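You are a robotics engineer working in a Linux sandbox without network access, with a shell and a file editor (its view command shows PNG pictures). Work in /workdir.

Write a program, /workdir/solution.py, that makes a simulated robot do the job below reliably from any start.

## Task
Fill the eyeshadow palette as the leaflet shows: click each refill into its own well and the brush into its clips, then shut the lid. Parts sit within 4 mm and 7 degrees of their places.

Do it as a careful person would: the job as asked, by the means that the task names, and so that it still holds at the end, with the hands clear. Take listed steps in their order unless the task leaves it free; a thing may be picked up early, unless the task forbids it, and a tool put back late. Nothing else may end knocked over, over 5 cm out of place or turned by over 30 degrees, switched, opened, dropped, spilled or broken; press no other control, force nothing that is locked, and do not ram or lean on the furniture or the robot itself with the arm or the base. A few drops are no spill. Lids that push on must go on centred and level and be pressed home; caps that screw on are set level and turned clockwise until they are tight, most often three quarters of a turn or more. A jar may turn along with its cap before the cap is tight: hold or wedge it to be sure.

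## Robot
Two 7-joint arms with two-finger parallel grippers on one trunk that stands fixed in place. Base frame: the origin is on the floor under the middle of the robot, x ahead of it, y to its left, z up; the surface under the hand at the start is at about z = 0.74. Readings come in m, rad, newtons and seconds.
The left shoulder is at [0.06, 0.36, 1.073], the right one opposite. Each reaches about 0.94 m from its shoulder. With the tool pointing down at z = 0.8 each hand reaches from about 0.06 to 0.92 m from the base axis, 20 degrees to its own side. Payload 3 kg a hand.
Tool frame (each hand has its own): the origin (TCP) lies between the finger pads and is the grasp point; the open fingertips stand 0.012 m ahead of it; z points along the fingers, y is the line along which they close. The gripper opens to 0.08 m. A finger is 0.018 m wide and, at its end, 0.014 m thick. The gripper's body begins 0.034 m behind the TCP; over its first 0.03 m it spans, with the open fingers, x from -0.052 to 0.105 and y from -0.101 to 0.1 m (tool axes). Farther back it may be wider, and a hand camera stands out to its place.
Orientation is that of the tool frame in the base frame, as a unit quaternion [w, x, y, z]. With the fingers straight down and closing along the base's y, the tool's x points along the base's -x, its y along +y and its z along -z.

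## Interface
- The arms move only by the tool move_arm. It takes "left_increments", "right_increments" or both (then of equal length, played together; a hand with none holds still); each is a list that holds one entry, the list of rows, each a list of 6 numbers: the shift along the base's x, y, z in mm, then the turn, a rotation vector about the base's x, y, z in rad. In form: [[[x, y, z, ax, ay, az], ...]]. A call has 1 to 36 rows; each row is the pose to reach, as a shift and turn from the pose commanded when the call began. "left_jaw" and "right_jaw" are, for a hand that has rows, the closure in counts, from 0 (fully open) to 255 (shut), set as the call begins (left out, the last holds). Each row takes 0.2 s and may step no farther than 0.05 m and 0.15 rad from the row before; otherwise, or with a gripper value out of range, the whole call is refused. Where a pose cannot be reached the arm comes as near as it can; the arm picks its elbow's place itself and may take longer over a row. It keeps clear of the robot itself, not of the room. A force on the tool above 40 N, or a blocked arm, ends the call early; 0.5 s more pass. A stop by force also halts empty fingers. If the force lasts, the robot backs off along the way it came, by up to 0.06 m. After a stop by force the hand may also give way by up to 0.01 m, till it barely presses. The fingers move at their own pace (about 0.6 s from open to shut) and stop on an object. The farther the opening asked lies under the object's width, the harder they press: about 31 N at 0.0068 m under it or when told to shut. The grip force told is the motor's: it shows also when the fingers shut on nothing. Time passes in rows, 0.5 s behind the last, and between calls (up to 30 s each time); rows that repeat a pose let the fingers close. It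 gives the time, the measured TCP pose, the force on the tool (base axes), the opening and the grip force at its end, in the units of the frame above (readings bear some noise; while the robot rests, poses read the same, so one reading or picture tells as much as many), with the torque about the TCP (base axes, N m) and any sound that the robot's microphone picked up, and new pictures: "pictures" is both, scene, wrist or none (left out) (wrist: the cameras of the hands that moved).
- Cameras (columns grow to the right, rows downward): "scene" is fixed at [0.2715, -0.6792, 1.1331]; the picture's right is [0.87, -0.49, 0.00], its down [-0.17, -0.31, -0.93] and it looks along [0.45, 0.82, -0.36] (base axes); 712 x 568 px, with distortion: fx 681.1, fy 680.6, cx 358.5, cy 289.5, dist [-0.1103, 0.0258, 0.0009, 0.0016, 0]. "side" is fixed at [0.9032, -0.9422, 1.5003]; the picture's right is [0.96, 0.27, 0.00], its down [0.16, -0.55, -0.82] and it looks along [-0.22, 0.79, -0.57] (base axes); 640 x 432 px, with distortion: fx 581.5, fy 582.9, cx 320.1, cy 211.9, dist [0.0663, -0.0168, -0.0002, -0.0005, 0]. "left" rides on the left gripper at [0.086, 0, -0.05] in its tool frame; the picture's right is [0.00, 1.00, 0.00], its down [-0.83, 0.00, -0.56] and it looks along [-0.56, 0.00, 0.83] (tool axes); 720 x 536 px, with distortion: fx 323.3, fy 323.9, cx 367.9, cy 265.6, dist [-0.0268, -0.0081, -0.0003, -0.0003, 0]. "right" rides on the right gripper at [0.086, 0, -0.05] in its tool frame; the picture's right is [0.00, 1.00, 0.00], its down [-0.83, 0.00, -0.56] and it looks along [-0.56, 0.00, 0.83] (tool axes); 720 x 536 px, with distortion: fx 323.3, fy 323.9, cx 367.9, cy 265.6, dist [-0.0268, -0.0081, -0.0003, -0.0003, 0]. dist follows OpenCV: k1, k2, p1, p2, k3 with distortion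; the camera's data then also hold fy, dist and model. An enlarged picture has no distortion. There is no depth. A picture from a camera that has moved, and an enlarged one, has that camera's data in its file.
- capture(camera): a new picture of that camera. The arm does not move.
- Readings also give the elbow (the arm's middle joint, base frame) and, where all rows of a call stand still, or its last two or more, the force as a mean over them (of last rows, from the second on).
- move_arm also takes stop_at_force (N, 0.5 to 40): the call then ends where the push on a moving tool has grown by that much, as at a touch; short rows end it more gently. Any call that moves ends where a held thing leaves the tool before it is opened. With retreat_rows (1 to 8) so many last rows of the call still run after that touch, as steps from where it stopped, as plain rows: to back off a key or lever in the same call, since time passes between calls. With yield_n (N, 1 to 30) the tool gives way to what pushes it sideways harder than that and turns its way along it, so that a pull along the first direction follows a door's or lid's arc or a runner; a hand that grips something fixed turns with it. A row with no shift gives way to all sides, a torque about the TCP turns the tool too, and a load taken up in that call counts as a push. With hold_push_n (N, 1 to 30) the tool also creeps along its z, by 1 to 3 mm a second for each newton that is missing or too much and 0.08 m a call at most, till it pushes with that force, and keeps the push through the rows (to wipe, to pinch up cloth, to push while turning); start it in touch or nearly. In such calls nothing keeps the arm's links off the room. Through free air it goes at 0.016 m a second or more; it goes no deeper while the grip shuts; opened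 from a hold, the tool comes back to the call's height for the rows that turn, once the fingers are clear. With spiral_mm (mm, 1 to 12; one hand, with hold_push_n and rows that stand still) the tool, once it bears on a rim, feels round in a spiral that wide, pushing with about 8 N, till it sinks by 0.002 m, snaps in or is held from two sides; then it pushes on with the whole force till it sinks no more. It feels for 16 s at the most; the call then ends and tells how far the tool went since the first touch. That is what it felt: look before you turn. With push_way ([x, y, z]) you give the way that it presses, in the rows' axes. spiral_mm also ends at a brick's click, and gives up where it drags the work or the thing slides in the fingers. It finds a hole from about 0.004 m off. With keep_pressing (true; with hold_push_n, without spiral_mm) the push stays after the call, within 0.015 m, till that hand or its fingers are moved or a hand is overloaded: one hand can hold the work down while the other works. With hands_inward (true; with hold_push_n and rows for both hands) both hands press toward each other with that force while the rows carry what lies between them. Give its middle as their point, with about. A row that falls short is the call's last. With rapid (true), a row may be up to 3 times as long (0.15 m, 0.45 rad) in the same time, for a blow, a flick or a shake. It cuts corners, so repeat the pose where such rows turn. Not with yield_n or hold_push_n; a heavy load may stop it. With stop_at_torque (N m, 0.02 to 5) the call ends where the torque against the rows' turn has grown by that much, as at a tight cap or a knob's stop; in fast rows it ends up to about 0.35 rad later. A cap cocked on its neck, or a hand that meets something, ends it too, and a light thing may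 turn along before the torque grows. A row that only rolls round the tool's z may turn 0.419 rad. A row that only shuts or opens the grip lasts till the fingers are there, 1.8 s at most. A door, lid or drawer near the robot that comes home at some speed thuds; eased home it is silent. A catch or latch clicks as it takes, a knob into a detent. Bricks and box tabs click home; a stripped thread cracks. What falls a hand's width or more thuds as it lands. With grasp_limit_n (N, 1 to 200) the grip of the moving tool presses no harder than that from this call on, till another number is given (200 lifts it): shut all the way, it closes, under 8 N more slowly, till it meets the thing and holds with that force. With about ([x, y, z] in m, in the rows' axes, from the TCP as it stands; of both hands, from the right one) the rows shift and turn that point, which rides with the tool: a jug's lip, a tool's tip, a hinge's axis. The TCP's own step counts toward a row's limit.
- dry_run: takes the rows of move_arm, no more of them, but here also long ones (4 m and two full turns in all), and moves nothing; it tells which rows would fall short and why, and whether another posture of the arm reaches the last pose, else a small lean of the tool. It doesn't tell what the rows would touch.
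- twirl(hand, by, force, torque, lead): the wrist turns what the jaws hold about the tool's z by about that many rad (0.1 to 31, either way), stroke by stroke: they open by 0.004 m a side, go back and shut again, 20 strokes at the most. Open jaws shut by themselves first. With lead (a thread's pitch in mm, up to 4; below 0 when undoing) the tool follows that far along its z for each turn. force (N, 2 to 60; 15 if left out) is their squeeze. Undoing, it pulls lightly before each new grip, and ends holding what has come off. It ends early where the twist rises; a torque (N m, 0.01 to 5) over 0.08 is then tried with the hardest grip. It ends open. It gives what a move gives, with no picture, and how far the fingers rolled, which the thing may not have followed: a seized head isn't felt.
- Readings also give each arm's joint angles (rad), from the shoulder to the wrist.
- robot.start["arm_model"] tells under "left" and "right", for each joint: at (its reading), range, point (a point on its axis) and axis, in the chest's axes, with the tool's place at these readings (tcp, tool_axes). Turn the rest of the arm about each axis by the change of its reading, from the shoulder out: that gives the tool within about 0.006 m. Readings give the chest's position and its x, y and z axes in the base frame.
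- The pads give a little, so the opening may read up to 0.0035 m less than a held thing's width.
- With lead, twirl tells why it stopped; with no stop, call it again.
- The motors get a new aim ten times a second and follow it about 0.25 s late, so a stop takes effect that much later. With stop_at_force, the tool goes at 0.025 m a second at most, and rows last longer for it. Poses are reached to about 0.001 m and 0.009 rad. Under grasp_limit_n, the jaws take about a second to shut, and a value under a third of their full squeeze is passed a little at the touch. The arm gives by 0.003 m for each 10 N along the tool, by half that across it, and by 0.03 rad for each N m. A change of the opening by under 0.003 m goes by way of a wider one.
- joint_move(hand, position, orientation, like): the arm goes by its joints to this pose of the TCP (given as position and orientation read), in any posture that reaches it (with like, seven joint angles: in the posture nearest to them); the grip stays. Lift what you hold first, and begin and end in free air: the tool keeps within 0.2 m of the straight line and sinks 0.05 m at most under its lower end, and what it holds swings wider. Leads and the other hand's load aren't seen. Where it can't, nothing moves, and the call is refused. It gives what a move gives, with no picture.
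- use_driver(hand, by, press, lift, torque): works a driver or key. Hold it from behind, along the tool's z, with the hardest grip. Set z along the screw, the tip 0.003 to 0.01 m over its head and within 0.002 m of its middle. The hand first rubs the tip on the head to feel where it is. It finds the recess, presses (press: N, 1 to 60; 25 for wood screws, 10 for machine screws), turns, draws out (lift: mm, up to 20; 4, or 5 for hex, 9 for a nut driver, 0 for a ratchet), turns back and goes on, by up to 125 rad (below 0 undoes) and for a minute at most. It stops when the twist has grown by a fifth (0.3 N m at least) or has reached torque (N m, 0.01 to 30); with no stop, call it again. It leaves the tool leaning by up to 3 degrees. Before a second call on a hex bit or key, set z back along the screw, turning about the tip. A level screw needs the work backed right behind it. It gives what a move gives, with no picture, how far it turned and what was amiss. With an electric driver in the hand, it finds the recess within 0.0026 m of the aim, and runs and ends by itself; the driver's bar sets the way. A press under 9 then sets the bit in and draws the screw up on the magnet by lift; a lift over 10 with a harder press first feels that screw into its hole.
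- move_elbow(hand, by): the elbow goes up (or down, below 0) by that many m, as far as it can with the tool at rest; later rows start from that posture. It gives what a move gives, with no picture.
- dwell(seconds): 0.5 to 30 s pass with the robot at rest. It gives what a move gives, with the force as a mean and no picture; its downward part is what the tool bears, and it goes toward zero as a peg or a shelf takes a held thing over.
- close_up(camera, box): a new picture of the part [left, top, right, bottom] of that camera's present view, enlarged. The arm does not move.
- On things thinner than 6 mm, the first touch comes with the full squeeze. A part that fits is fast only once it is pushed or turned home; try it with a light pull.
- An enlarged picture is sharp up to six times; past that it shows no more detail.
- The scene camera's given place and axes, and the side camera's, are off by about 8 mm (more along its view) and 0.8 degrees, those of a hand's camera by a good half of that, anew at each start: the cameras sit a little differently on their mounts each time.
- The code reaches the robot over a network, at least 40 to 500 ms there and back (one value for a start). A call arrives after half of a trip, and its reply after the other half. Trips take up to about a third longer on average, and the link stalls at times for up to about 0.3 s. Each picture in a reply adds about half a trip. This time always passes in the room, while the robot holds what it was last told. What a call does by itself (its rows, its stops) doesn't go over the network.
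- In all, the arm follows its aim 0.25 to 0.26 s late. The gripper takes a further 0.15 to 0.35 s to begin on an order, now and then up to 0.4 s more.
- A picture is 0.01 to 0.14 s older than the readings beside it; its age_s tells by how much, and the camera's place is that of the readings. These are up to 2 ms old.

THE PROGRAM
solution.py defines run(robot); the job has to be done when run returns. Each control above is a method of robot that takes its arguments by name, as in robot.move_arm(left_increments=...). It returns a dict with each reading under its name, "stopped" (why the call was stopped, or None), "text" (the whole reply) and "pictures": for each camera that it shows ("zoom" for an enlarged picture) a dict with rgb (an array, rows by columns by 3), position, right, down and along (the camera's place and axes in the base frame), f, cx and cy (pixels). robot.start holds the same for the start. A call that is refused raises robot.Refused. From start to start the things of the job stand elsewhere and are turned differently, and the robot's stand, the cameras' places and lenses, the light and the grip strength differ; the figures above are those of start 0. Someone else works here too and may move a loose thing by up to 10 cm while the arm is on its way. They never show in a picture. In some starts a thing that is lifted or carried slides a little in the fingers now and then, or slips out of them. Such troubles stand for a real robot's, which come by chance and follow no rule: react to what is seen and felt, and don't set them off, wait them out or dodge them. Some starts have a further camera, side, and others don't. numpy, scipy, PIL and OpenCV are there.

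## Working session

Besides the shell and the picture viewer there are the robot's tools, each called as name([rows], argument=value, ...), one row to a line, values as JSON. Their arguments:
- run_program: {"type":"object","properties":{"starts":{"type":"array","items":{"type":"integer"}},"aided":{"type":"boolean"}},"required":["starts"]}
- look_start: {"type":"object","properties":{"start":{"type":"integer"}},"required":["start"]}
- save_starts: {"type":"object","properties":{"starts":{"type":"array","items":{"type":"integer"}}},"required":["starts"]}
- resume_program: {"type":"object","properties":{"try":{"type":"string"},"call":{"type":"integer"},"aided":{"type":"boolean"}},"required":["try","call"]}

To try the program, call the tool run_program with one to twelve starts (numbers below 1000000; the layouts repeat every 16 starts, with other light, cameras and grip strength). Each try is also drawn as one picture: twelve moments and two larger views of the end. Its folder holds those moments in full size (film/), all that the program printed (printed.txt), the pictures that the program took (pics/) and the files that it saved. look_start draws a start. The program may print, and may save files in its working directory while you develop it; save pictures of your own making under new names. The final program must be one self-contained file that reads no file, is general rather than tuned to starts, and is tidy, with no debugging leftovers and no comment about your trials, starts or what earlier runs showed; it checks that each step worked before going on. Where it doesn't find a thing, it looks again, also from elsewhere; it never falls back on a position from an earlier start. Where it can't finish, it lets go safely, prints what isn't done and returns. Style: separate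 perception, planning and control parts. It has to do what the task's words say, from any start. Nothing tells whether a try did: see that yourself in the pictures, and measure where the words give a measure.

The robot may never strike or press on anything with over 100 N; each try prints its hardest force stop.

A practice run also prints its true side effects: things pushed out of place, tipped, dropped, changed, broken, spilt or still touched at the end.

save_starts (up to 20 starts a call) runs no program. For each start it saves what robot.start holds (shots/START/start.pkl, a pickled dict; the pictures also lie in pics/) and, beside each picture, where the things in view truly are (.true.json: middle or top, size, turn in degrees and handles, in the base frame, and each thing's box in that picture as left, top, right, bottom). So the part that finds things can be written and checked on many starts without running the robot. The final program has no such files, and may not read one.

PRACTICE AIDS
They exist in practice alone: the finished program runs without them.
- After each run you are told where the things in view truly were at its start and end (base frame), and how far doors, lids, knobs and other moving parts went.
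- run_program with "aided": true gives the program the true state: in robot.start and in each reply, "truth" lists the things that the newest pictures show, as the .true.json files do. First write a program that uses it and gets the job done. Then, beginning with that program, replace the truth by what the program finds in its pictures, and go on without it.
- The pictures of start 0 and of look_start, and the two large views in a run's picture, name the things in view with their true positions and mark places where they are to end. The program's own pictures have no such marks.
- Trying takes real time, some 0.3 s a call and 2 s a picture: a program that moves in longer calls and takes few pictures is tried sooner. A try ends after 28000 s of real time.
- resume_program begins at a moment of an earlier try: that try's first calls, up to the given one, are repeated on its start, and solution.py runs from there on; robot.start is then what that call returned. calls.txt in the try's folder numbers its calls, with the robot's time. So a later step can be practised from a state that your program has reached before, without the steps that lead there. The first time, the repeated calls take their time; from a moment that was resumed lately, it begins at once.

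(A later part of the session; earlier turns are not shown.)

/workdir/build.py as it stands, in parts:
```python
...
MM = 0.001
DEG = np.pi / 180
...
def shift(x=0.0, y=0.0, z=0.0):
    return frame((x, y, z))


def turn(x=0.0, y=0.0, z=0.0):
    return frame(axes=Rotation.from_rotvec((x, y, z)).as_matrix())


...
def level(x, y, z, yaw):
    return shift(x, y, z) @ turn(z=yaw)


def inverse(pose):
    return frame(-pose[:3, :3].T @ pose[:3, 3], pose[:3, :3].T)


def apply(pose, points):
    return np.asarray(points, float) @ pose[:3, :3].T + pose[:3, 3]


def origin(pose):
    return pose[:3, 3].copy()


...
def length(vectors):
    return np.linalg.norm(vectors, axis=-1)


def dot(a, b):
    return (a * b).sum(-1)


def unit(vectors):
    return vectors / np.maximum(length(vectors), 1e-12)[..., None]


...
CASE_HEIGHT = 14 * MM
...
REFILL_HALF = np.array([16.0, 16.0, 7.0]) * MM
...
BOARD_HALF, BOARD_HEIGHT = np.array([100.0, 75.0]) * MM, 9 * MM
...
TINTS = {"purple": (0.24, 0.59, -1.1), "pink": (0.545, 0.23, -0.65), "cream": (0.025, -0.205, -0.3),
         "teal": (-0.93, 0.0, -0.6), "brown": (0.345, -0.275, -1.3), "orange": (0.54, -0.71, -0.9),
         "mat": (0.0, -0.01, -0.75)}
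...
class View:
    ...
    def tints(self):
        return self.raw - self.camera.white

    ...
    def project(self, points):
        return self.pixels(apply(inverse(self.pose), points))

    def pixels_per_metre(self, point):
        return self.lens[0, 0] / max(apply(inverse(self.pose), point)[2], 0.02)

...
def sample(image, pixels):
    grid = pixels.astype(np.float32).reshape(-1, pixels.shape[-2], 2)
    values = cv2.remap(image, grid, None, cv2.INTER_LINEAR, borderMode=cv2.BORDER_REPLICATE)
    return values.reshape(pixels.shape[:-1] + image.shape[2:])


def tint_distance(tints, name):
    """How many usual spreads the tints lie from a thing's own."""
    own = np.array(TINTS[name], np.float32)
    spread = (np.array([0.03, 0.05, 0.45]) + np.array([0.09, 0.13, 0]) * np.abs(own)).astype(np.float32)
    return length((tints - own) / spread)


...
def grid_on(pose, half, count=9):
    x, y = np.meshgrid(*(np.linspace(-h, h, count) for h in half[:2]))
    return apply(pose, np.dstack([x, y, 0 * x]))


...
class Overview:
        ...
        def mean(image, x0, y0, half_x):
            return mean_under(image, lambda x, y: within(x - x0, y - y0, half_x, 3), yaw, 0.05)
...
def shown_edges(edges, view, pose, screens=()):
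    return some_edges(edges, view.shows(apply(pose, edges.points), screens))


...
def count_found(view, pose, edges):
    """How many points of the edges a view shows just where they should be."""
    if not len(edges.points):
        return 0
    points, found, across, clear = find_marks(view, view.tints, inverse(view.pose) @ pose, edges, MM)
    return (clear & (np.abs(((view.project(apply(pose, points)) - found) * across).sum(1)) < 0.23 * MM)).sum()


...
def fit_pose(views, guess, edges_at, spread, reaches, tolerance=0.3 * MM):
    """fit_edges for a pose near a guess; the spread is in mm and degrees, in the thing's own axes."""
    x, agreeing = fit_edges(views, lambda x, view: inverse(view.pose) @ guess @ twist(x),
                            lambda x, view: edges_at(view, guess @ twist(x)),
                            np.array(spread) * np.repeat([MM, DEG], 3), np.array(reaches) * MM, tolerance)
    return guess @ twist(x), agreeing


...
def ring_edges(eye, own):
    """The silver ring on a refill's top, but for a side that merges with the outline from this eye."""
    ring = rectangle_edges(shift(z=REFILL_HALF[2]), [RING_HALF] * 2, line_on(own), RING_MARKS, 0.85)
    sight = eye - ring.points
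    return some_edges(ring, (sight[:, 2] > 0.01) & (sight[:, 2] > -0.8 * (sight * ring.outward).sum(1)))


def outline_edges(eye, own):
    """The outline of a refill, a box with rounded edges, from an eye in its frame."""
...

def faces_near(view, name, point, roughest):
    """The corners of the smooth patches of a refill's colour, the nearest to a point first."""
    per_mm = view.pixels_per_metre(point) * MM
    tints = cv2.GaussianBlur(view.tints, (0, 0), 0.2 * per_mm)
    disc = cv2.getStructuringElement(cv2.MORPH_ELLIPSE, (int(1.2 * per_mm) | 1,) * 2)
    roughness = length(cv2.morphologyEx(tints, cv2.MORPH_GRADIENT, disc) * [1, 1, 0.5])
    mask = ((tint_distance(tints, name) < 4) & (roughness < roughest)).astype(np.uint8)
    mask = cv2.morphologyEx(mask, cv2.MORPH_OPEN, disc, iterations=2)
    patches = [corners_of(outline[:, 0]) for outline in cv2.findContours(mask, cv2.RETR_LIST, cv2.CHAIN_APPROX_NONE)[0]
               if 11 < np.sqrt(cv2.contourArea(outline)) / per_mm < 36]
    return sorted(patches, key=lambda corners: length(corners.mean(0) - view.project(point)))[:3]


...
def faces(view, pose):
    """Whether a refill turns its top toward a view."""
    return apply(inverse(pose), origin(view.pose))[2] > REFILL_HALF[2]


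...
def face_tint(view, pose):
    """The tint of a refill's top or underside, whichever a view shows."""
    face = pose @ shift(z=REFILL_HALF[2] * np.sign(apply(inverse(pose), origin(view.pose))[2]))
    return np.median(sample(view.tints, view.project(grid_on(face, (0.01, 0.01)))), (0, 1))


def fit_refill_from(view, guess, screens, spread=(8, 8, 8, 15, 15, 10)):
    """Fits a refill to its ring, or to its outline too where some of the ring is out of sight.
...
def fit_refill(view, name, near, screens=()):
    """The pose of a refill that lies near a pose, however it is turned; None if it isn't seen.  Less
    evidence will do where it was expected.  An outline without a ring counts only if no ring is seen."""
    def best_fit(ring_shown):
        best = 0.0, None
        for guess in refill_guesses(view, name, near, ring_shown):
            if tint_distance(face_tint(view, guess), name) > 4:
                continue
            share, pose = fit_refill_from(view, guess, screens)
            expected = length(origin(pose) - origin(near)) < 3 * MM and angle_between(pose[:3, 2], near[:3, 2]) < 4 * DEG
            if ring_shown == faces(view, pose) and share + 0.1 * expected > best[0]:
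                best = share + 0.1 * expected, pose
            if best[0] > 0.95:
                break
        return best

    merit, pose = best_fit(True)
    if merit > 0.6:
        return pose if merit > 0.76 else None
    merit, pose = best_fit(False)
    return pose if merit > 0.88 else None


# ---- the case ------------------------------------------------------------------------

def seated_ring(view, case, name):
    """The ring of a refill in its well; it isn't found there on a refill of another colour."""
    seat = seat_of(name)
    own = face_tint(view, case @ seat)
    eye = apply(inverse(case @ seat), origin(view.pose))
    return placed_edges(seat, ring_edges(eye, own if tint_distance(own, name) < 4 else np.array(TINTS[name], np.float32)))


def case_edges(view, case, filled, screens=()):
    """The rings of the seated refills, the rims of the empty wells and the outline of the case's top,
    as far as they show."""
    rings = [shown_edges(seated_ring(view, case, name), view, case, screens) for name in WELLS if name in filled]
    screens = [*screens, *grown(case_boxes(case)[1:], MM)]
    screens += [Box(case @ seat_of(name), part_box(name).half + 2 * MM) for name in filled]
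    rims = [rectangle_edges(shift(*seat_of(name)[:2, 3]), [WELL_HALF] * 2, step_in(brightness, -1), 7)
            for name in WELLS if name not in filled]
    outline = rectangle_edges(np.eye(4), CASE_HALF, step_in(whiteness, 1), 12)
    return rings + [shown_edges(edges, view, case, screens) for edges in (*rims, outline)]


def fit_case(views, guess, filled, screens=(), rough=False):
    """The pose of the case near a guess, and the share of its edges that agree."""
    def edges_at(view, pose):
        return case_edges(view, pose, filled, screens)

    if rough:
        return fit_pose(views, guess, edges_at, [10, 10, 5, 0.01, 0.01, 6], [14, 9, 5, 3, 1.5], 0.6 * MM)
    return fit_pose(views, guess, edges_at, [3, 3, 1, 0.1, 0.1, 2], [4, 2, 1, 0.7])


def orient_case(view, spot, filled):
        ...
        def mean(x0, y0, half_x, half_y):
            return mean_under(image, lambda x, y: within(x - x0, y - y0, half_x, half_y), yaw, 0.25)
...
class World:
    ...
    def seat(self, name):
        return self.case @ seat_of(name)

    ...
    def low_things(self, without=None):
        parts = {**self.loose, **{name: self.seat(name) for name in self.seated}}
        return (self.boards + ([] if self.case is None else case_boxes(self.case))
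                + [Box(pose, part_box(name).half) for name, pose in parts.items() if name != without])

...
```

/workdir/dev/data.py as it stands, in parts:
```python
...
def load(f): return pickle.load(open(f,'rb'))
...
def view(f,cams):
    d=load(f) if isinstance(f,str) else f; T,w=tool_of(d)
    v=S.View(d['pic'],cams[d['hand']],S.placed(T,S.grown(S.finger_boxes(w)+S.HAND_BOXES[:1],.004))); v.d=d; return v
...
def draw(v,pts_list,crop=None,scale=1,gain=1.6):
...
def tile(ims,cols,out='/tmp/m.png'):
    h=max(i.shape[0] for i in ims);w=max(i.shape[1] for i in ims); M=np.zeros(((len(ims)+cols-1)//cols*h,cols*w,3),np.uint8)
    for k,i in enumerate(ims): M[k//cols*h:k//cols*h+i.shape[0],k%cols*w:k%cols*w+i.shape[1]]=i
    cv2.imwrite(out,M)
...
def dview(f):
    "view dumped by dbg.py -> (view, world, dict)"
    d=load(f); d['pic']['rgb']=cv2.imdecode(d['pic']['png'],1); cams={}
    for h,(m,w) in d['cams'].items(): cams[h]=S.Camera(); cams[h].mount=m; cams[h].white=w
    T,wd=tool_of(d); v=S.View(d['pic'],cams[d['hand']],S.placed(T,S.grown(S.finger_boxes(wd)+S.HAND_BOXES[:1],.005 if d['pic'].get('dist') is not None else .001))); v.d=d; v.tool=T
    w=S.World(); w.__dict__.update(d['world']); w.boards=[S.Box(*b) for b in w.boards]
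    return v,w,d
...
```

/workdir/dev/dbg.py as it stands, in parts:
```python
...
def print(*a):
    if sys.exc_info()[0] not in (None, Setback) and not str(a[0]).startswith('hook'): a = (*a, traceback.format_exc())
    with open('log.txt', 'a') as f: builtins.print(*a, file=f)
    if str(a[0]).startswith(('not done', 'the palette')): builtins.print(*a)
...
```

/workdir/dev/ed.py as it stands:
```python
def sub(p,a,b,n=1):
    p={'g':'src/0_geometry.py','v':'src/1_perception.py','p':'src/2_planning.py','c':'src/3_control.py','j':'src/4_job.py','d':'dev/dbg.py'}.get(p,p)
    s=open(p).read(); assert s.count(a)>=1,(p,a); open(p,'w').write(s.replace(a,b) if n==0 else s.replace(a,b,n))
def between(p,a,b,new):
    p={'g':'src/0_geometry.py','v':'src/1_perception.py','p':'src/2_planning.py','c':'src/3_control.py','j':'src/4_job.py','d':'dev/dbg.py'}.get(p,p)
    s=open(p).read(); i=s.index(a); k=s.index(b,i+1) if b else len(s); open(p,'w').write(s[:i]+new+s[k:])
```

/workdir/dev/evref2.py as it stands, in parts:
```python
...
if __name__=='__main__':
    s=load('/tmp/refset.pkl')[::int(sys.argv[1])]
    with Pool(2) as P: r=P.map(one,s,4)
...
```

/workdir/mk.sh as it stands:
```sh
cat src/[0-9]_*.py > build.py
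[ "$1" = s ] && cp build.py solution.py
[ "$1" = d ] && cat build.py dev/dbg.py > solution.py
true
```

View /tmp/m.png

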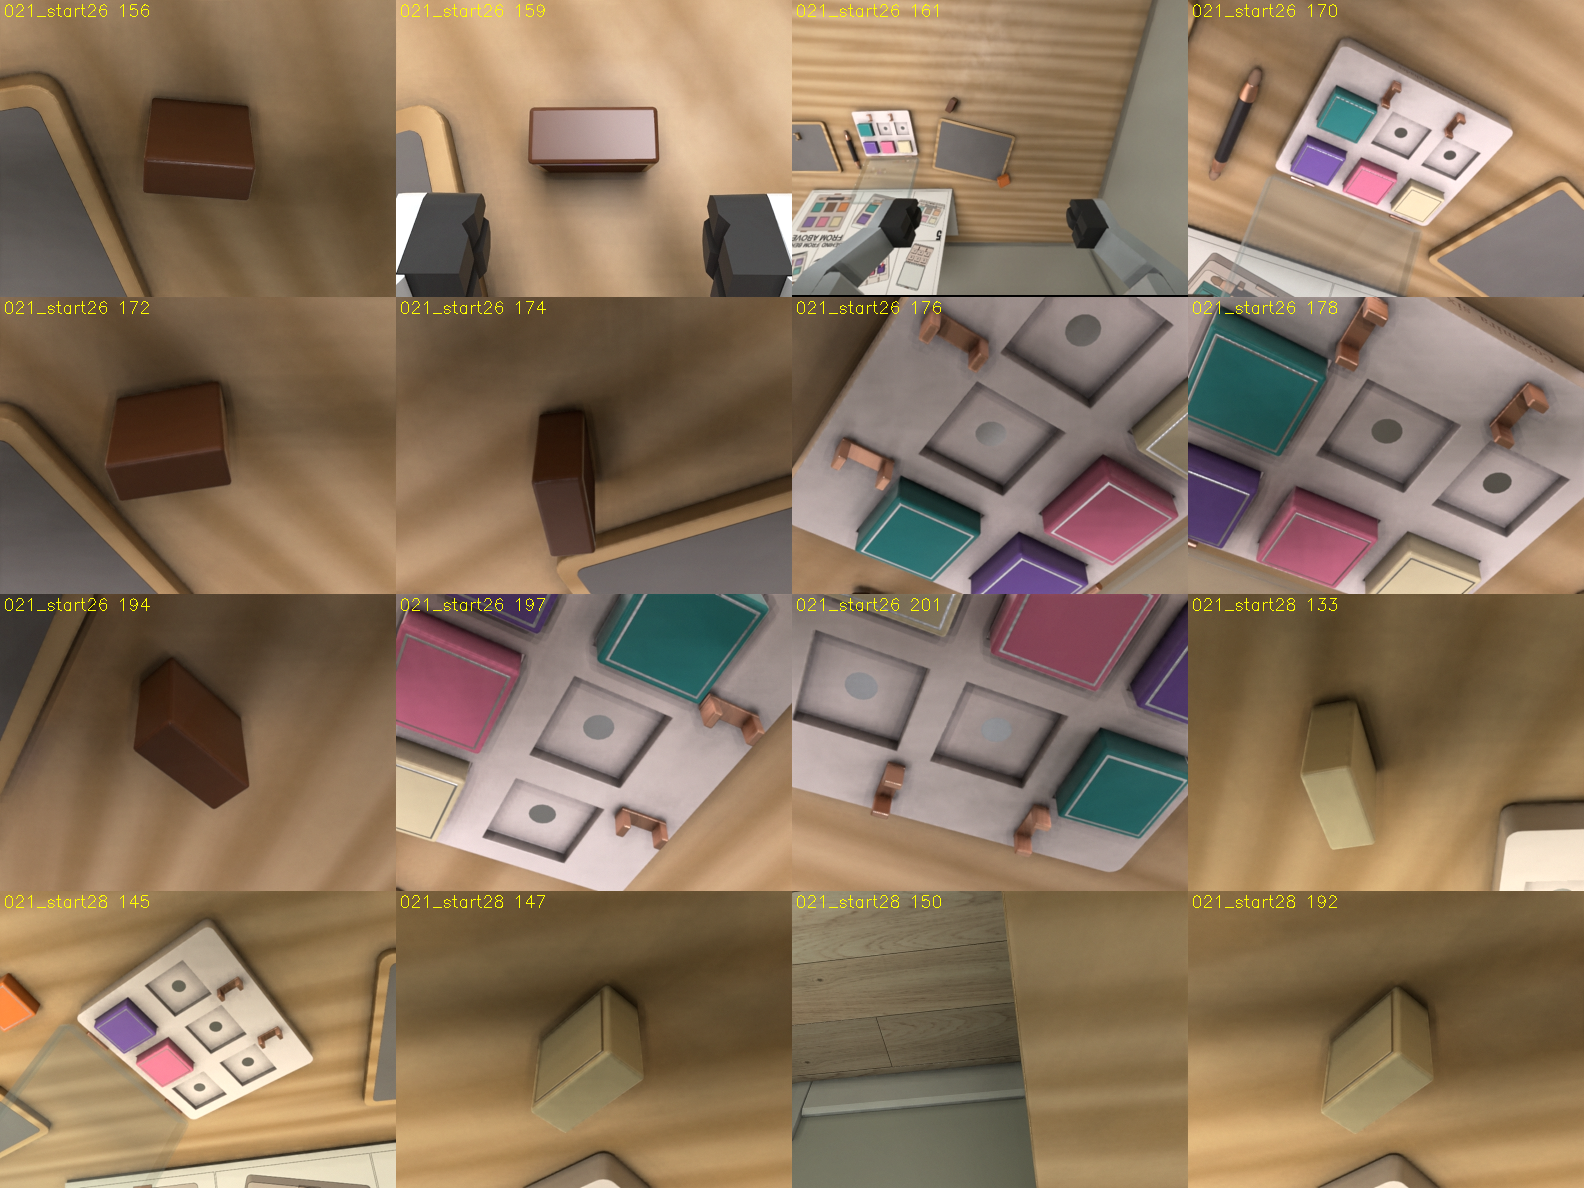

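```bash
cd /workdir && cat > /tmp/s1.py <<'E'
import sys; sys.path.insert(0,'/workdir/dev')
from data import *
# all zoom views that show a side-standing or upside-down refill near the middle
out=[]
for f in sorted(glob.glob('runs/02[01]_*/v*.pkl')+glob.glob('runs/019_*/v*.pkl')):
    d=load(f)
    if d['pic'].get('dist') is not None or d['held']: continue
    for n in S.WELLS:
        t=d['truth'].get(n)
        if t and t['tilt']>60:
            v,w,_=dview(f); c=np.array(t['centre'])
            if S.length(v.project(c)-[360,268])<.03*v.pixels_per_metre(c) and v.pixels_per_metre(c)>3500: out.append((f,n,t))
pickle.dump(out,open('/tmp/side.pkl','wb')); print(len(out)); print(out[0][2])
for f,n,t in out:
    v,w,d=dview(f); c=np.array(t['centre']); near=w.loose.get(n,S.shift(c[0]+.005,c[1]-.004,w.table+.01))
    p=S.fit_refill(v,n,near,w.low_things(n)); px=v.project(c).astype(int); tt=np.median(v.tints[px[1]-15:px[1]+15,px[0]-15:px[0]+15],(0,1))
    print(f[5:-4],n,t['tilt'],t['yaw'],'known' if n in w.loose else '', None if p is None else ((S.origin(p)-c)*1000).round(1),tt.round(2),S.tint_distance(tt,n).round(1))
E
python3 /tmp/s1.py
```

```text
59
{'name': 'teal eyeshadow refill', 'centre': [0.675, -0.005, 0.747], 'size': [0.032, 0.032, 0.014], 'yaw': 91.0, 'tilt': 180, 'foot_top_z': [0.74, 0.754]}
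019_start39/v207 teal 180 91.0  [ 0.1 -0.9  0.2] [-0.88 -0.03 -0.86] 1.0
019_start39/v210 teal 180 91.0 known None [-0.43  0.04 -0.06] 4.6
019_start39/v224 teal 180 91.0  [ 0.8 -0.8  0.1] [-0.87 -0.03 -0.81] 0.9
019_start39/v227 teal 180 91.0 known [-0.3 -0.5 -0.9] [-0.47  0.03 -0.25] 4.2
019_start39/v240 teal 90 150.0  [ 0.  -0.5 -0.6] [-0.75 -0.14 -1.06] 3.3
019_start39/v242 teal 90 150.0 known None [-0.53  0.03 -0.23] 3.7
019_start39/v258 teal 90 150.0  None [-0.89 -0.02 -0.73] 0.6
019_start39/v260 teal 90 150.0  [-0.  -0.8 -0.4] [-0.74 -0.13 -0.99] 3.2
019_start39/v280 teal 90 150.0 known None [-0.53  0.03 -0.25] 3.7
019_start39/v295 teal 90 150.0  None [-0.88 -0.02 -0.71] 0.7
019_start39/v297 teal 90 150.0  [-0.3 -1.5 -1.3] [-0.76 -0.14 -1.13] 3.4
019_start39/v319 teal 90 149.0  [ 1.7  0.2 -1. ] [-0.77 -0.08 -0.97] 2.2
019_start39/v327 teal 90 149.0 known None [-0.48  0.03 -0.24] 4.1
019_start39/v341 teal 90 149.0  None [-0.91 -0.02 -0.87] 0.8
019_start39/v343 teal 90 149.0  [ 0.7  1.1 -0.5] [-0.79 -0.08 -1.06] 2.2
019_start39/v362 teal 90 149.0 known None [-0.49  0.03 -0.2 ] 4.0
019_start39/v378 teal 90 149.0  None [-0.94 -0.02 -0.91] 0.8
019_start39/v380 teal 90 149.0  None [-0.55 -0.12 -1.23] 4.4
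021_start17/v128 teal 90 0.0  [-0.4 -0.2 -1.6] [-0.79 -0.09 -0.81] 2.2
021_start17/v130 teal 90 0.0 known [-0.8 -0.9 -2.7] [-0.47  0.03 -0.11] 4.2
021_start22/v222 orange 90 -90.0  [ 0.5 -1.   0.9] [ 0.64 -1.06 -1.29] 2.9
021_start22/v224 orange 90 -90.0 known None [ 0.41 -0.33 -0.31] 3.4
021_start25/v074 purple 90 150.0  [-0.7 -0.8  0.3] [ 0.35  0.48 -1.34] 2.3
021_start25/v079 purple 90 150.0 known [-0.8 -0.5  0.7] [ 0.11  0.44 -0.43] 3.1
021_start26/v156 brown 90 -32.0  [-0.5  1.2 -1.2] [ 0.45 -0.54 -1.55] 3.6
021_start26/v159 brown 90 -32.0 known None [ 0.08 -0.   -0.31] 5.9
021_start26/v172 brown 90 -32.0  None [ 0.46 -0.56 -1.6 ] 3.9
021_start26/v174 brown 90 -32.0  None [ 0.26 -0.17 -1.44] 1.8
021_start26/v192 brown 90 -32.0  None [ 0.47 -0.59 -1.6 ] 4.3
021_start26/v194 brown 90 -32.0  None [ 0.43 -0.53 -1.61] 3.4
021_start26/v218 brown 90 -32.0  None [ 0.46 -0.57 -1.54] 4.0
021_start26/v221 brown 90 -32.0  [-0.7  2.6 -2.3] [ 0.42 -0.5  -1.55] 2.9
021_start26/v242 brown 90 -32.0  None [ 0.48 -0.6  -1.69] 4.5
021_start26/v244 brown 90 -32.0  None [ 0.27 -0.19 -1.57] 1.7
021_start26/v262 brown 90 -32.0  None [ 0.46 -0.57 -1.62] 4.0
021_start26/v264 brown 90 -32.0  None [ 0.25 -0.17 -1.4 ] 1.9
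021_start26/v282 brown 90 -32.0  None [ 0.48 -0.59 -1.68] 4.4
021_start26/v284 brown 90 -32.0  None [ 0.35 -0.3  -1.69] 0.9
021_start26/v311 brown 90 -32.0  None [ 0.46 -0.58 -1.58] 4.1
021_start26/v315 brown 90 -32.0  None [ 0.42 -0.5  -1.56] 3.0
021_start26/v336 brown 90 -32.0  None [ 0.49 -0.62 -1.78] 4.8
021_start26/v338 brown 90 -32.0  None [ 0.31 -0.24 -1.65] 1.1
021_start26/v356 brown 90 -32.0  None [ 0.46 -0.55 -1.56] 3.7
021_start26/v358 brown 90 -32.0  None [ 0.28 -0.19 -1.54] 1.6
021_start26/v376 brown 90 -32.0  None [ 0.47 -0.58 -1.62] 4.2
021_start26/v378 brown 90 -32.0  None [ 0.36 -0.31 -1.67] 1.0
021_start26/v402 brown 90 -32.0  None [ 0.48 -0.59 -1.75] 4.4
021_start26/v404 brown 90 -32.0  None [ 0.36 -0.29 -1.58] 0.7
021_start26/v428 brown 90 -32.0  None [ 0.47 -0.58 -1.6 ] 4.2
021_start26/v430 brown 90 -32.0  [-0.3  1.9 -1.4] [ 0.43 -0.52 -1.52] 3.1
021_start26/v433 brown 90 -32.0 known None [ 0.08 -0.   -0.36] 5.7
021_start28/v131 cream 90 120.0  None [ 0.12 -0.33 -0.78] 3.6
021_start28/v133 cream 90 120.0  None [ 0.06 -0.23 -0.45] 1.3
021_start28/v147 cream 90 120.0  None [ 0.08 -0.27 -0.56] 1.9
021_start28/v170 cream 90 120.0  None [ 0.05 -0.21 -0.28] 0.9
021_start28/v172 cream 90 120.0  [-0.5 -0.3 -0.3] [ 0.07 -0.25 -0.29] 1.6
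021_start28/v177 cream 90 120.0 known None [ 0.01 -0.14  0.  ] 1.3
021_start28/v192 cream 90 120.0  [ 2.  -1.2 -0.9] [ 0.08 -0.27 -0.48] 1.9
021_start28/v196 cream 90 120.0 known None [ 0.   -0.12  0.27] 1.8
```

```bash
cd /workdir && cat > /tmp/s2.py <<'E'
import sys; sys.path.insert(0,'/workdir/dev')
from data import *
from build import *
out=load('/tmp/side.pkl'); ims=[]
BOUNCE=np.array([0.11,-0.25,-0.25],np.float32)
def patch(view,name):
    tints=cv2.GaussianBlur(view.tints,(0,0),2)
    own=np.minimum(*[length((tints-TINTS[name]-share*BOUNCE)*[1,.6,.08]) for share in (0,.9)])
    ground=length((tints-np.median(tints,(0,1)))*[1,.6,.08])
    return (own<np.minimum(ground,.2+.15*length(np.array(TINTS[name][:2]))))
for f,n,t in [out[i] for i in (4,6,7,13,14,17,18,20,22,24,26,27,28,29,31,33,37,41,51,52,53,54,55,57)]:
    v,w,d=dview(f); im=draw(v,[],None,1,1.4); m=patch(v,n); im[m]=im[m]//2+np.array([0,127,0],np.uint8); im=cv2.resize(im,None,fx=.36,fy=.36); cv2.putText(im,f[9:-4],(3,14),0,.45,(0,255,255),1); ims.append(im)
tile(ims,6)
E
python3 /tmp/s2.py
```

```text
(no output)
```

View /tmp/m.png

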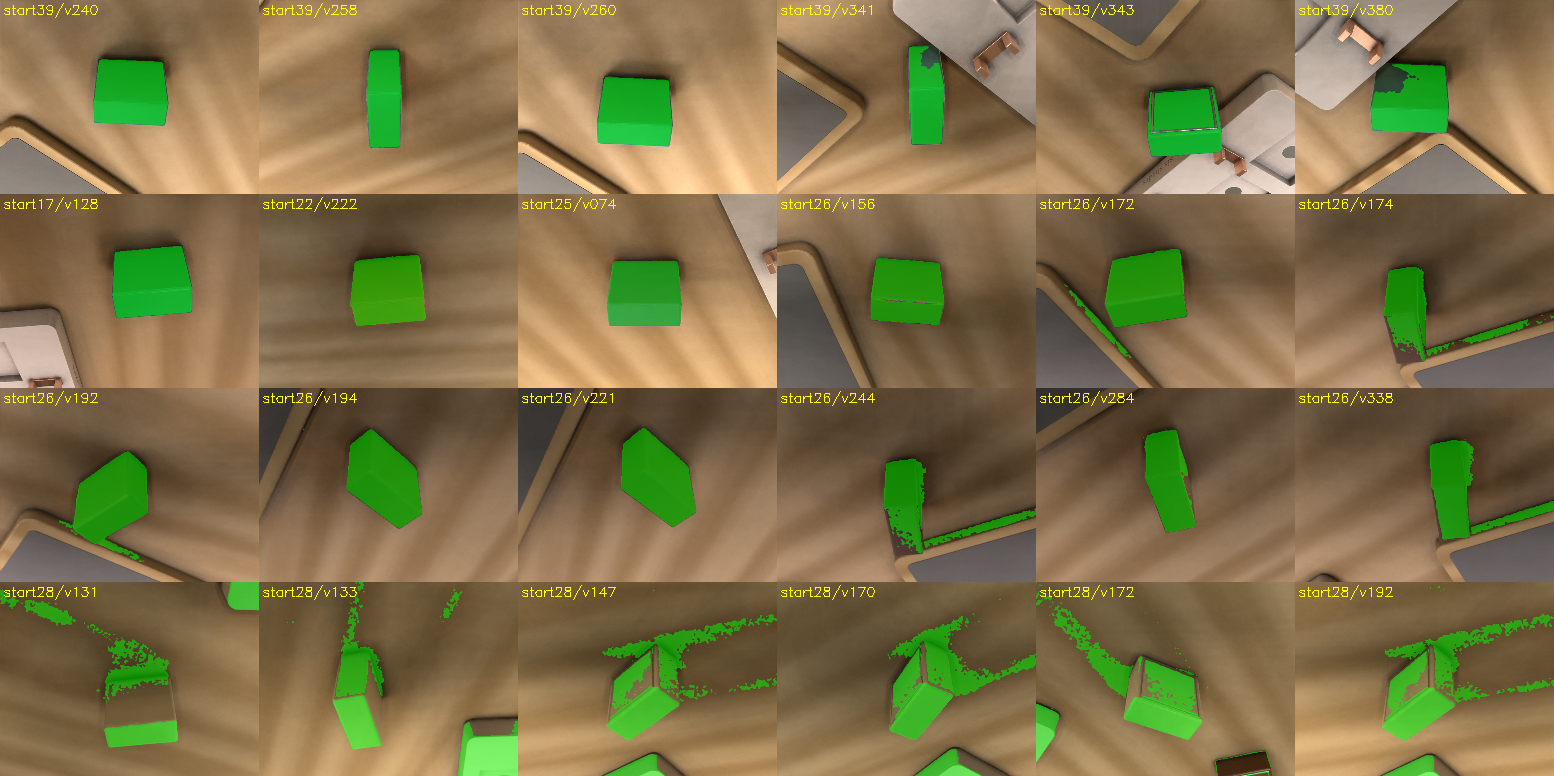

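```bash
cd /workdir && cat > /tmp/s3.py <<'E'
import sys; sys.path.insert(0,'/workdir/dev')
from data import *
from build import *
import time
def standing_guess(view, name, near, table):
    per_mm = view.pixels_per_metre(origin(near)) * MM
    tints = cv2.GaussianBlur(view.tints, (0, 0), 0.25 * per_mm)
    steps = length(cv2.morphologyEx(tints, cv2.MORPH_GRADIENT, np.ones((int(0.6 * per_mm) | 1,) * 2, np.uint8)) * [1, 1, 0.5])
    image = cv2.GaussianBlur(np.dstack([steps / (steps + 0.08), tint_distance(tints, name) < 4]).astype(np.float32), (0, 0), 0.7 * per_mm)
    nudges = np.array(list(itertools.product(np.arange(-21, 22, 1.5), np.arange(-21, 22, 1.5), [0])))[:, None] * MM
    best = -np.inf, None
    for yaw, floor in itertools.product(np.arange(0, 180, 6) * DEG, (0, BOARD_HEIGHT)):
        stand = level(*origin(near)[:2], table + floor + REFILL_HALF[0], yaw)
        pose = stand @ turn(y=np.pi / 2)
        outline = apply(pose, outline_edges(apply(inverse(pose), origin(view.pose)), None).points)
        top = grid_on(stand @ shift(z=REFILL_HALF[0]), (5 * MM, 13 * MM), 3).reshape(-1, 3)
        edges, colour = (sample(image, view.project(points + nudges))[..., k] for k, points in enumerate((outline, top)))
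        scores = np.sqrt(edges).mean(1) + 0.15 * colour.mean(1)
        if scores.max() > best[0]:
            best = scores.max(), shift(*nudges[scores.argmax(), 0]) @ pose
    return best
if __name__=='__main__':
  for f,n,t in load('/tmp/side.pkl')[4:]:
    v,w,d=dview(f); c=np.array(t['centre']); 
    if n in w.loose: continue
    near=S.shift(c[0]+.009,c[1]-.007,w.table+.01); t0=time.time()
    sc,g=standing_guess(v,n,near,w.table); t0=time.time()-t0
    if not faces(v,g): g=g@turn(x=np.pi)
    o=''
    for q in (g,g@turn(x=np.pi)):
        sh,p=fit_refill_from(v,q,w.low_things(n),(4,4,4,5,1,1)); eye=apply(inverse(p),origin(v.pose)); own=face_tint(v,p)
        r=ring_edges(eye,own); o+=f' | {sh:.2f} ring {count_found(v,p,r)}/{len(r.points)} {((origin(p)-c)*1000).round(0)}'
    print(f[9:-4],n,round(sc,2),((origin(g)-c)*1000).round(0),round(np.degrees(np.arctan2(g[1,2],g[0,2]))),'cos',unit(origin(v.pose)-origin(g)).dot(g[:3,2]).round(2),o,round(t0,1))
E
python3 /tmp/s3.py
```

```text
start39/v240 teal 0.89 [ 0.  0. -1.] 60 cos 0.61  | 0.31 ring 0/27 [ 0. -0. -1.] | 1.00 ring 0/0 [ 0. -0. -1.] 0.1
start39/v258 teal 0.91 [ 2. -1. -1.] -120 cos -0.01  | 1.00 ring 0/0 [ 1. -1. -0.] | 1.00 ring 0/0 [ 1. -1. -0.] 0.1
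start39/v260 teal 0.91 [ 0. -1. -1.] 60 cos 0.67  | 0.31 ring 0/27 [-0. -1. -1.] | 1.00 ring 0/0 [-0. -1. -1.] 0.1
start39/v295 teal 0.92 [ 2. -1. -1.] -120 cos -0.02  | 1.00 ring 0/0 [ 1. -1.  0.] | 1.00 ring 0/0 [ 1. -1.  0.] 0.1
start39/v297 teal 0.88 [ 0. -1. -1.] 60 cos 0.67  | 0.33 ring 1/27 [-0. -1. -1.] | 1.00 ring 0/0 [-0. -1. -1.] 0.1
start39/v319 teal 0.91 [ 2.  0. -1.] -120 cos 0.54  | 0.89 ring 24/27 [ 1. -0. -0.] | 1.00 ring 0/0 [ 2.  1. -1.] 0.1
start39/v341 teal 0.91 [ 2. -1. -1.] -120 cos 0.04  | 1.00 ring 0/0 [ 1. -1. -0.] | 1.00 ring 0/0 [ 1. -1. -0.] 0.1
start39/v343 teal 0.94 [ 0.  0. -1.] -120 cos 0.68  | 1.00 ring 27/27 [ 1.  1. -1.] | 1.00 ring 0/0 [ 1.  1. -1.] 0.1
start39/v378 teal 0.87 [ 0. -1. -1.] -120 cos 0.02  | 1.00 ring 0/0 [-0. -1.  0.] | 1.00 ring 0/0 [-0. -1.  0.] 0.1
start39/v380 teal 0.88 [-1. -1. -1.] 60 cos 0.64  | 0.33 ring 5/27 [-1. -2.  1.] | 1.00 ring 0/0 [-1. -1. -1.] 0.1
start17/v128 teal 0.88 [ 0. -1. -1.] -90 cos 0.6  | 0.31 ring 0/27 [-0. -0. -1.] | 1.00 ring 0/0 [-0. -0. -2.] 0.1
start22/v222 orange 0.88 [ 0. -1. -1.] 0 cos 0.64  | 0.33 ring 2/27 [-0. -1.  0.] | 1.00 ring 0/0 [ 0. -1.  0.] 0.1
start25/v074 purple 0.88 [-1. -1. -0.] 60 cos 0.65  | 0.31 ring 0/27 [-1. -1. -0.] | 1.00 ring 0/0 [-1. -1. -0.] 0.1
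start26/v156 brown 0.8 [-1.  1. -1.] -120 cos 0.62  | 0.42 ring 9/27 [-0.  2.  1.] | 0.95 ring 0/0 [-0.  1. -1.] 0.1
start26/v172 brown 0.8 [ 0.  1. -1.] -120 cos 0.61  | 0.45 ring 14/27 [-1.  2.  2.] | 0.85 ring 0/0 [ 1.  2. -2.] 0.1
start26/v174 brown 0.85 [-1.  2. -1.] 54 cos 0.07  | 0.61 ring 10/18 [-1.  2. -0.] | 0.70 ring 0/0 [-1.  2. -0.] 0.1
start26/v192 brown 0.83 [ 0.  2. -1.] -120 cos 0.48  | 0.37 ring 14/27 [-0.  3.  0.] | 0.90 ring 0/0 [ 1.  2. -1.] 0.1
start26/v194 brown 0.82 [ 0.  1. -1.] -120 cos 0.43  | 0.34 ring 8/27 [1. 1. 1.] | 0.95 ring 0/0 [-0.  1. -1.] 0.1
start26/v218 brown 0.83 [ 0.  1. -1.] -120 cos 0.45  | 0.49 ring 10/18 [-0.  1.  2.] | 0.85 ring 0/0 [ 0.  1. -1.] 0.1
start26/v221 brown 0.82 [ 0.  1. -1.] -120 cos 0.42  | 0.48 ring 9/18 [-0.  2.  2.] | 0.95 ring 0/0 [-0.  1. -1.] 0.1
start26/v242 brown 0.81 [ 0.  2. -1.] -126 cos 0.65  | 0.39 ring 11/27 [ 1.  2. -0.] | 0.80 ring 0/0 [ 0.  2. -2.] 0.1
start26/v244 brown 0.86 [-1.  2. -1.] -126 cos -0.03  | 0.60 ring 0/0 [-1.  2.  0.] | 0.60 ring 0/0 [-1.  2.  0.] 0.1
start26/v262 brown 0.8 [ 0.  1. -1.] -120 cos 0.59  | 0.39 ring 10/27 [-0.  2.  1.] | 0.90 ring 0/0 [ 1.  2. -2.] 0.1
start26/v264 brown 0.84 [ 0.  2. -1.] 60 cos 0.14  | 0.57 ring 11/18 [-0.  1. -1.] | 0.60 ring 0/0 [-1.  2. -1.] 0.1
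start26/v282 brown 0.8 [ 0.  2. -1.] -126 cos 0.65  | 0.38 ring 11/27 [0. 2. 1.] | 0.85 ring 0/0 [ 1.  2. -2.] 0.1
start26/v284 brown 0.77 [ 2.  1. -1.] -126 cos 0.08  | 0.24 ring 0/18 [ 1.  1. -0.] | 0.60 ring 0/0 [ 1.  1. -0.] 0.1
start26/v311 brown 0.82 [ 0.  1. -1.] -120 cos 0.44  | 0.57 ring 16/18 [-1.  3.  0.] | 0.90 ring 0/0 [ 1.  1. -1.] 0.1
start26/v315 brown 0.81 [ 0.  1. -1.] -120 cos 0.41  | 0.56 ring 16/18 [2. 1. 1.] | 0.95 ring 0/0 [-0.  2. -1.] 0.1
start26/v336 brown 0.83 [ 0.  1. -1.] -120 cos 0.68  | 0.30 ring 10/36 [-0.  2.  1.] | 1.00 ring 0/0 [ 1.  2. -2.] 0.1
start26/v338 brown 0.85 [ 0.  2. -1.] -120 cos -0.03  | 0.20 ring 0/0 [-0.  2. -1.] | 0.20 ring 0/0 [-0.  2. -1.] 0.1
start26/v356 brown 0.8 [ 0.  1. -1.] -120 cos 0.59  | 0.38 ring 10/27 [-1.  1.  1.] | 0.85 ring 0/0 [ 1.  2. -2.] 0.1
start26/v358 brown 0.85 [-1.  2. -1.] 54 cos 0.08  | 0.63 ring 11/18 [-1.  1. -1.] | 0.70 ring 0/0 [-1.  2. -0.] 0.1
start26/v376 brown 0.81 [ 0.  1. -1.] -120 cos 0.64  | 0.35 ring 10/27 [1. 2. 0.] | 0.85 ring 0/0 [ 1.  2. -2.] 0.1
start26/v378 brown 0.78 [ 0.  1. -1.] -120 cos 0.16  | 0.24 ring 0/18 [-0.  1. -1.] | 0.60 ring 0/0 [-0.  1. -1.] 0.1
start26/v402 brown 0.81 [ 0.  1. -1.] -120 cos 0.6  | 0.46 ring 12/27 [-1.  1.  2.] | 0.85 ring 0/0 [ 1.  2. -2.] 0.1
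start26/v404 brown 0.77 [ 0.  2. -1.] -120 cos 0.12  | 0.55 ring 0/0 [-0.  2. -1.] | 0.55 ring 0/0 [-0.  2. -1.] 0.1
start26/v428 brown 0.83 [ 0.  1. -1.] -120 cos 0.47  | 0.36 ring 9/27 [1. 1. 1.] | 0.90 ring 0/0 [ 1.  1. -1.] 0.1
start26/v430 brown 0.82 [ 0.  1. -1.] -120 cos 0.44  | 0.35 ring 8/18 [1. 2. 0.] | 1.00 ring 0/0 [-0.  2. -1.] 0.1
start28/v131 cream 0.74 [ 0. -1. -0.] 30 cos 0.7  | 0.21 ring 10/36 [ 2. -2. -1.] | 0.45 ring 0/0 [ 0. -1.  0.] 0.1
start28/v133 cream 0.72 [ 0. -1. -0.] 30 cos 0.22  | 0.11 ring 1/18 [ 1. -2.  0.] | 0.30 ring 0/0 [ 1. -2.  0.] 0.1
start28/v147 cream 0.75 [ 2. -1. -0.] -150 cos 0.46  | 0.71 ring 16/18 [ 0. -1.  1.] | 0.50 ring 0/0 [ 1. -1.  0.] 0.1
start28/v170 cream 0.77 [ 0.  1. -0.] -150 cos 0.35  | 0.63 ring 11/18 [-0.  0.  0.] | 0.70 ring 0/0 [-0.  0.  0.] 0.1
start28/v172 cream 0.74 [ 0. -1. -0.] -150 cos 0.6  | 0.90 ring 26/27 [-0. -0. -0.] | 0.75 ring 0/0 [-1. -0. -0.] 0.1
start28/v192 cream 0.73 [ 2. -1. -0.] -150 cos 0.45  | 0.73 ring 16/18 [ 1. -1.  1.] | 0.50 ring 0/0 [ 1. -1.  0.] 0.1
```

```bash
cd /workdir && python3 - <<'E'
import sys; sys.path.insert(0,'/workdir/dev')
from ed import *
sub('v','''    merit, pose = best_fit(False)
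    return pose if merit > 0.88 else None
''','''    merit, pose = best_fit(False)
    return pose if merit > 0.88 else None


def standing_guess(view, name, near, table):
    """How well, at best, a refill that stands on its side near a pose explains the edges and the colour
    in a view; and that pose."""
    per_mm = view.pixels_per_metre(origin(near)) * MM
    tints = cv2.GaussianBlur(view.tints, (0, 0), 0.25 * per_mm)
    steps = roughness_of(tints, np.ones((int(0.6 * per_mm) | 1,) * 2, np.uint8))
    image = np.dstack([steps / (steps + 0.08), tint_distance(tints, name) < 4]).astype(np.float32)
    image = cv2.GaussianBlur(image, (0, 0), 0.7 * per_mm)
    nudges = np.array(list(itertools.product(np.arange(-24, 25, 1.5), np.arange(-24, 25, 1.5), [0])))[:, None] * MM
    best = 0.0, near
    for yaw, floor in itertools.product(np.arange(0, 180, 6) * DEG, (0, BOARD_HEIGHT, CASE_HEIGHT)):
        stand = level(*origin(near)[:2], table + floor + REFILL_HALF[0], yaw)
        pose = stand @ turn(y=np.pi / 2)
        outline = apply(pose, outline_edges(apply(inverse(pose), origin(view.pose)), None).points)
        top = grid_on(stand @ shift(z=REFILL_HALF[0]), (5 * MM, 13 * MM), 3).reshape(-1, 3)
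        edges, colour = (sample(image, view.project(points + nudges)) for points in (outline, top))
        scores = np.sqrt(edges[..., 0]).mean(1) + 0.3 * (colour[..., 1].mean(1) - 1)
        if scores.max() > best[0]:
            best = scores.max(), shift(*nudges[scores.argmax(), 0]) @ pose
    return best


def fit_standing_refill(view, name, near, table, screens):
    """The pose of a refill that stands on its side; None if none is seen, or not which way its ring faces."""
    score, pose = standing_guess(view, name, near, table)
    facing = unit(origin(view.pose) - origin(pose)) @ pose[:3, 2]
    if score < 0.56 or abs(facing) < 0.35:
        return None
    toward, away = (pose @ turn(x=np.pi * (side * facing < 0)) for side in (1, -1))
    share, _ = fit_refill_from(view, toward, screens, (4, 4, 4, 5, 1, 1))
    return toward if share > 0.66 else away if share < 0.52 else None
''')
sub('v','''def faces_near(view''','''def roughness_of(tints, kernel):
    return length(cv2.morphologyEx(tints, cv2.MORPH_GRADIENT, kernel) * [1, 1, 0.5])


def faces_near(view''')
sub('v','''    roughness = length(cv2.morphologyEx(tints, cv2.MORPH_GRADIENT, disc) * [1, 1, 0.5])
    mask = ((tint_distance(tints, name) < 4) & (roughness < roughest))''','''    mask = ((tint_distance(tints, name) < 4) & (roughness_of(tints, disc) < roughest))''')
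E
sh mk.sh; cat > /tmp/s4.py <<'E'
import sys; sys.path.insert(0,'/workdir/dev')
from data import *
pos=[]
for f,n,t in load('/tmp/side.pkl')[4:]:
    v,w,d=dview(f); c=np.array(t['centre'])
    if n in w.loose: continue
    near=S.shift(c[0]+.009,c[1]-.007,w.table+.01); p=S.fit_standing_refill(v,n,near,w.table,w.low_things(n))
    pos.append((n[:2],round(S.standing_guess(v,n,near,w.table)[0],2),None if p is None else round(np.degrees(np.arctan2(p[1,2],p[0,2])))))
print(pos)
s=[x for x in load('/tmp/refset.pkl') if x[4]=='new' and x[3]['tilt']<50][::2]; r=[]; e=[]
for k,(f,n,near,t,kind) in enumerate(s):
    v,w,d=dview(f); sc,p=S.standing_guess(v,n,near,w.table); r.append((round(sc,2),n[:2],t['tilt']))
    m=list(S.WELLS)[(list(S.WELLS).index(n)+1+k%5)%6]; e.append((round(S.standing_guess(v,m,near,w.table)[0],2),m[:2],n[:2]))
print(len(r),sorted(r)[::-1][:14],np.median([x[0] for x in r])); print(sorted(e)[::-1][:14])
for f,n in (('021_start26/v176','brown'),('021_start26/v178','brown'),('021_start26/v197','brown'),('021_start26/v201','brown'),('021_start28/v150','cream')):
    v,w,d=dview(f'runs/{f}.pkl'); print(f,[S.standing_guess(v,m,w.seat(n),w.table)[0].__round__(2) for m in('brown','cream')])
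E
python3 /tmp/s4.py | sed 's/np.float[0-9]*//g'
```

```text
[('te', (0.74), -120), ('te', (0.76), None), ('te', (0.75), -120), ('te', (0.77), None), ('te', (0.73), -120), ('te', (0.75), -120), ('te', (0.76), None), ('te', (0.78), -120), ('te', (0.72), None), ('te', (0.72), -120), ('te', (0.73), 90), ('or', (0.73), -180), ('pu', (0.73), -120), ('br', (0.65), 60), ('br', (0.65), 60), ('br', (0.7), None), ('br', (0.68), 60), ('br', (0.67), 60), ('br', (0.68), 60), ('br', (0.67), 60), ('br', (0.66), 54), ('br', (0.7), None), ('br', (0.65), 60), ('br', (0.69), None), ('br', (0.65), 54), ('br', (0.62), None), ('br', (0.67), None), ('br', (0.66), None), ('br', (0.68), 60), ('br', (0.7), None), ('br', (0.65), 60), ('br', (0.7), None), ('br', (0.66), 60), ('br', (0.63), None), ('br', (0.66), 60), ('br', (0.62), None), ('br', (0.68), 60), ('br', (0.67), 60), ('cr', (0.59), -150), ('cr', (0.57), None), ('cr', (0.6), -150), ('cr', (0.62), None), ('cr', (0.59), -150), ('cr', (0.58), -150)]
56 [((0.68), 'br', 0), ((0.67), 'br', 0), ((0.66), 'br', 15), ((0.66), 'br', 0), ((0.66), 'br', 0), ((0.65), 'or', 0), ((0.64), 'br', 0), ((0.63), 'br', 15), ((0.63), 'br', 0), ((0.63), 'br', 0), ((0.62), 'pu', 0), ((0.62), 'cr', 20), ((0.62), 'br', 15), ((0.62), 'br', 0)] 0.585
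[((0.61), 'cr', 'or'), ((0.5), 'cr', 'te'), ((0.5), 'cr', 'pi'), ((0.5), 'br', 'cr'), ((0.49), 'br', 'pu'), ((0.49), 'br', 'pi'), ((0.49), 'br', 'or'), ((0.48), 'or', 'br'), ((0.48), 'cr', 'or'), ((0.47), 'cr', 'pu'), ((0.47), 'cr', 'or'), ((0.46), 'br', 'pi'), ((0.44), 'cr', 'br'), ((0.44), 'cr', 'br')]
021_start26/v176 [(0.41), (0.56)]
021_start26/v178 [(0.37), (0.58)]
021_start26/v197 [(0.36), (0.6)]
021_start26/v201 [(0.44), (0.56)]
021_start28/v150 [0.0, 0.0]
```

```bash
cd /workdir && cat > /tmp/s5.py <<'E'
import sys; sys.path.insert(0,'/workdir/dev')
from data import *
from build import *
def any_step(profiles, steps_per_mm):
    k = int(0.3 * steps_per_mm) + 1
    return length((np.roll(profiles, k, 1) - np.roll(profiles, -k, 1)) * [1, 1, 0.5])
def ver(v,n,near,w):
    sc,g=standing_guess(v,n,near,w.table)
    def edges_at(view,pose): return [shown_edges(outline_edges(apply(inverse(pose),origin(view.pose)),None)._replace(response=any_step,weight=1.),view,pose)]
    p,ag=fit_pose([v],g,edges_at,(3,3,3,4,.5,.5),[2.5,2,2],.5*MM)
    return round(float(ag),2),round(float(sc),2),n[:2]
pos=[]
for f,n,t in load('/tmp/side.pkl')[4:]:
    v,w,d=dview(f); c=np.array(t['centre'])
    if n in w.loose: continue
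    pos.append(ver(v,n,S.shift(c[0]+.009,c[1]-.007,w.table+.01),w))
print(sorted(pos)[:22])
s=[x for x in load('/tmp/refset.pkl') if x[4]=='new' and x[3]['tilt']<50][::2]; r=[]; e=[]
for k,(f,n,near,t,kind) in enumerate(s):
    v,w,d=dview(f); r.append(ver(v,n,near,w)); e.append(ver(v,'cream' if n!='cream' else 'brown',near,w))
print(sorted(r)[::-1][:10]); print(sorted(e)[::-1][:10])
for f,n in (('021_start26/v176','brown'),('021_start26/v178','brown'),('021_start26/v197','brown'),('021_start26/v201','brown')):
    v,w,d=dview(f'runs/{f}.pkl'); print(f,[ver(v,m,w.seat(n),w) for m in('brown','cream')])
E
python3 /tmp/s5.py
```

```text
[(0.6, 0.62, 'br'), (0.7, 0.75, 'te'), (0.8, 0.65, 'br'), (0.8, 0.65, 'br'), (0.8, 0.65, 'br'), (0.8, 0.66, 'br'), (0.8, 0.66, 'br'), (0.8, 0.66, 'br'), (0.85, 0.58, 'cr'), (0.85, 0.6, 'cr'), (0.85, 0.62, 'br'), (0.85, 0.65, 'br'), (0.85, 0.7, 'br'), (0.9, 0.57, 'cr'), (0.9, 0.59, 'cr'), (0.9, 0.62, 'cr'), (0.9, 0.69, 'br'), (0.9, 0.7, 'br'), (0.9, 0.7, 'br'), (0.95, 0.59, 'cr'), (0.95, 0.63, 'br'), (0.95, 0.68, 'br')]
[(0.8, 0.58, 'cr'), (0.75, 0.56, 'pi'), (0.7, 0.56, 'cr'), (0.7, 0.56, 'cr'), (0.65, 0.6, 'cr'), (0.65, 0.6, 'cr'), (0.65, 0.52, 'pi'), (0.6, 0.68, 'br'), (0.6, 0.66, 'br'), (0.6, 0.63, 'br')]
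[(0.65, 0.63, 'cr'), (0.6, 0.55, 'cr'), (0.6, 0.55, 'br'), (0.6, 0.52, 'br'), (0.6, 0.5, 'cr'), (0.55, 0.59, 'cr'), (0.55, 0.56, 'cr'), (0.55, 0.51, 'br'), (0.53, 0.58, 'cr'), (0.45, 0.55, 'cr')]
021_start26/v176 [(0.4, 0.41, 'br'), (0.3, 0.56, 'cr')]
021_start26/v178 [(0.35, 0.37, 'br'), (0.5, 0.58, 'cr')]
021_start26/v197 [(0.35, 0.36, 'br'), (0.39, 0.6, 'cr')]
021_start26/v201 [(0.3, 0.44, 'br'), (0.45, 0.56, 'cr')]
```

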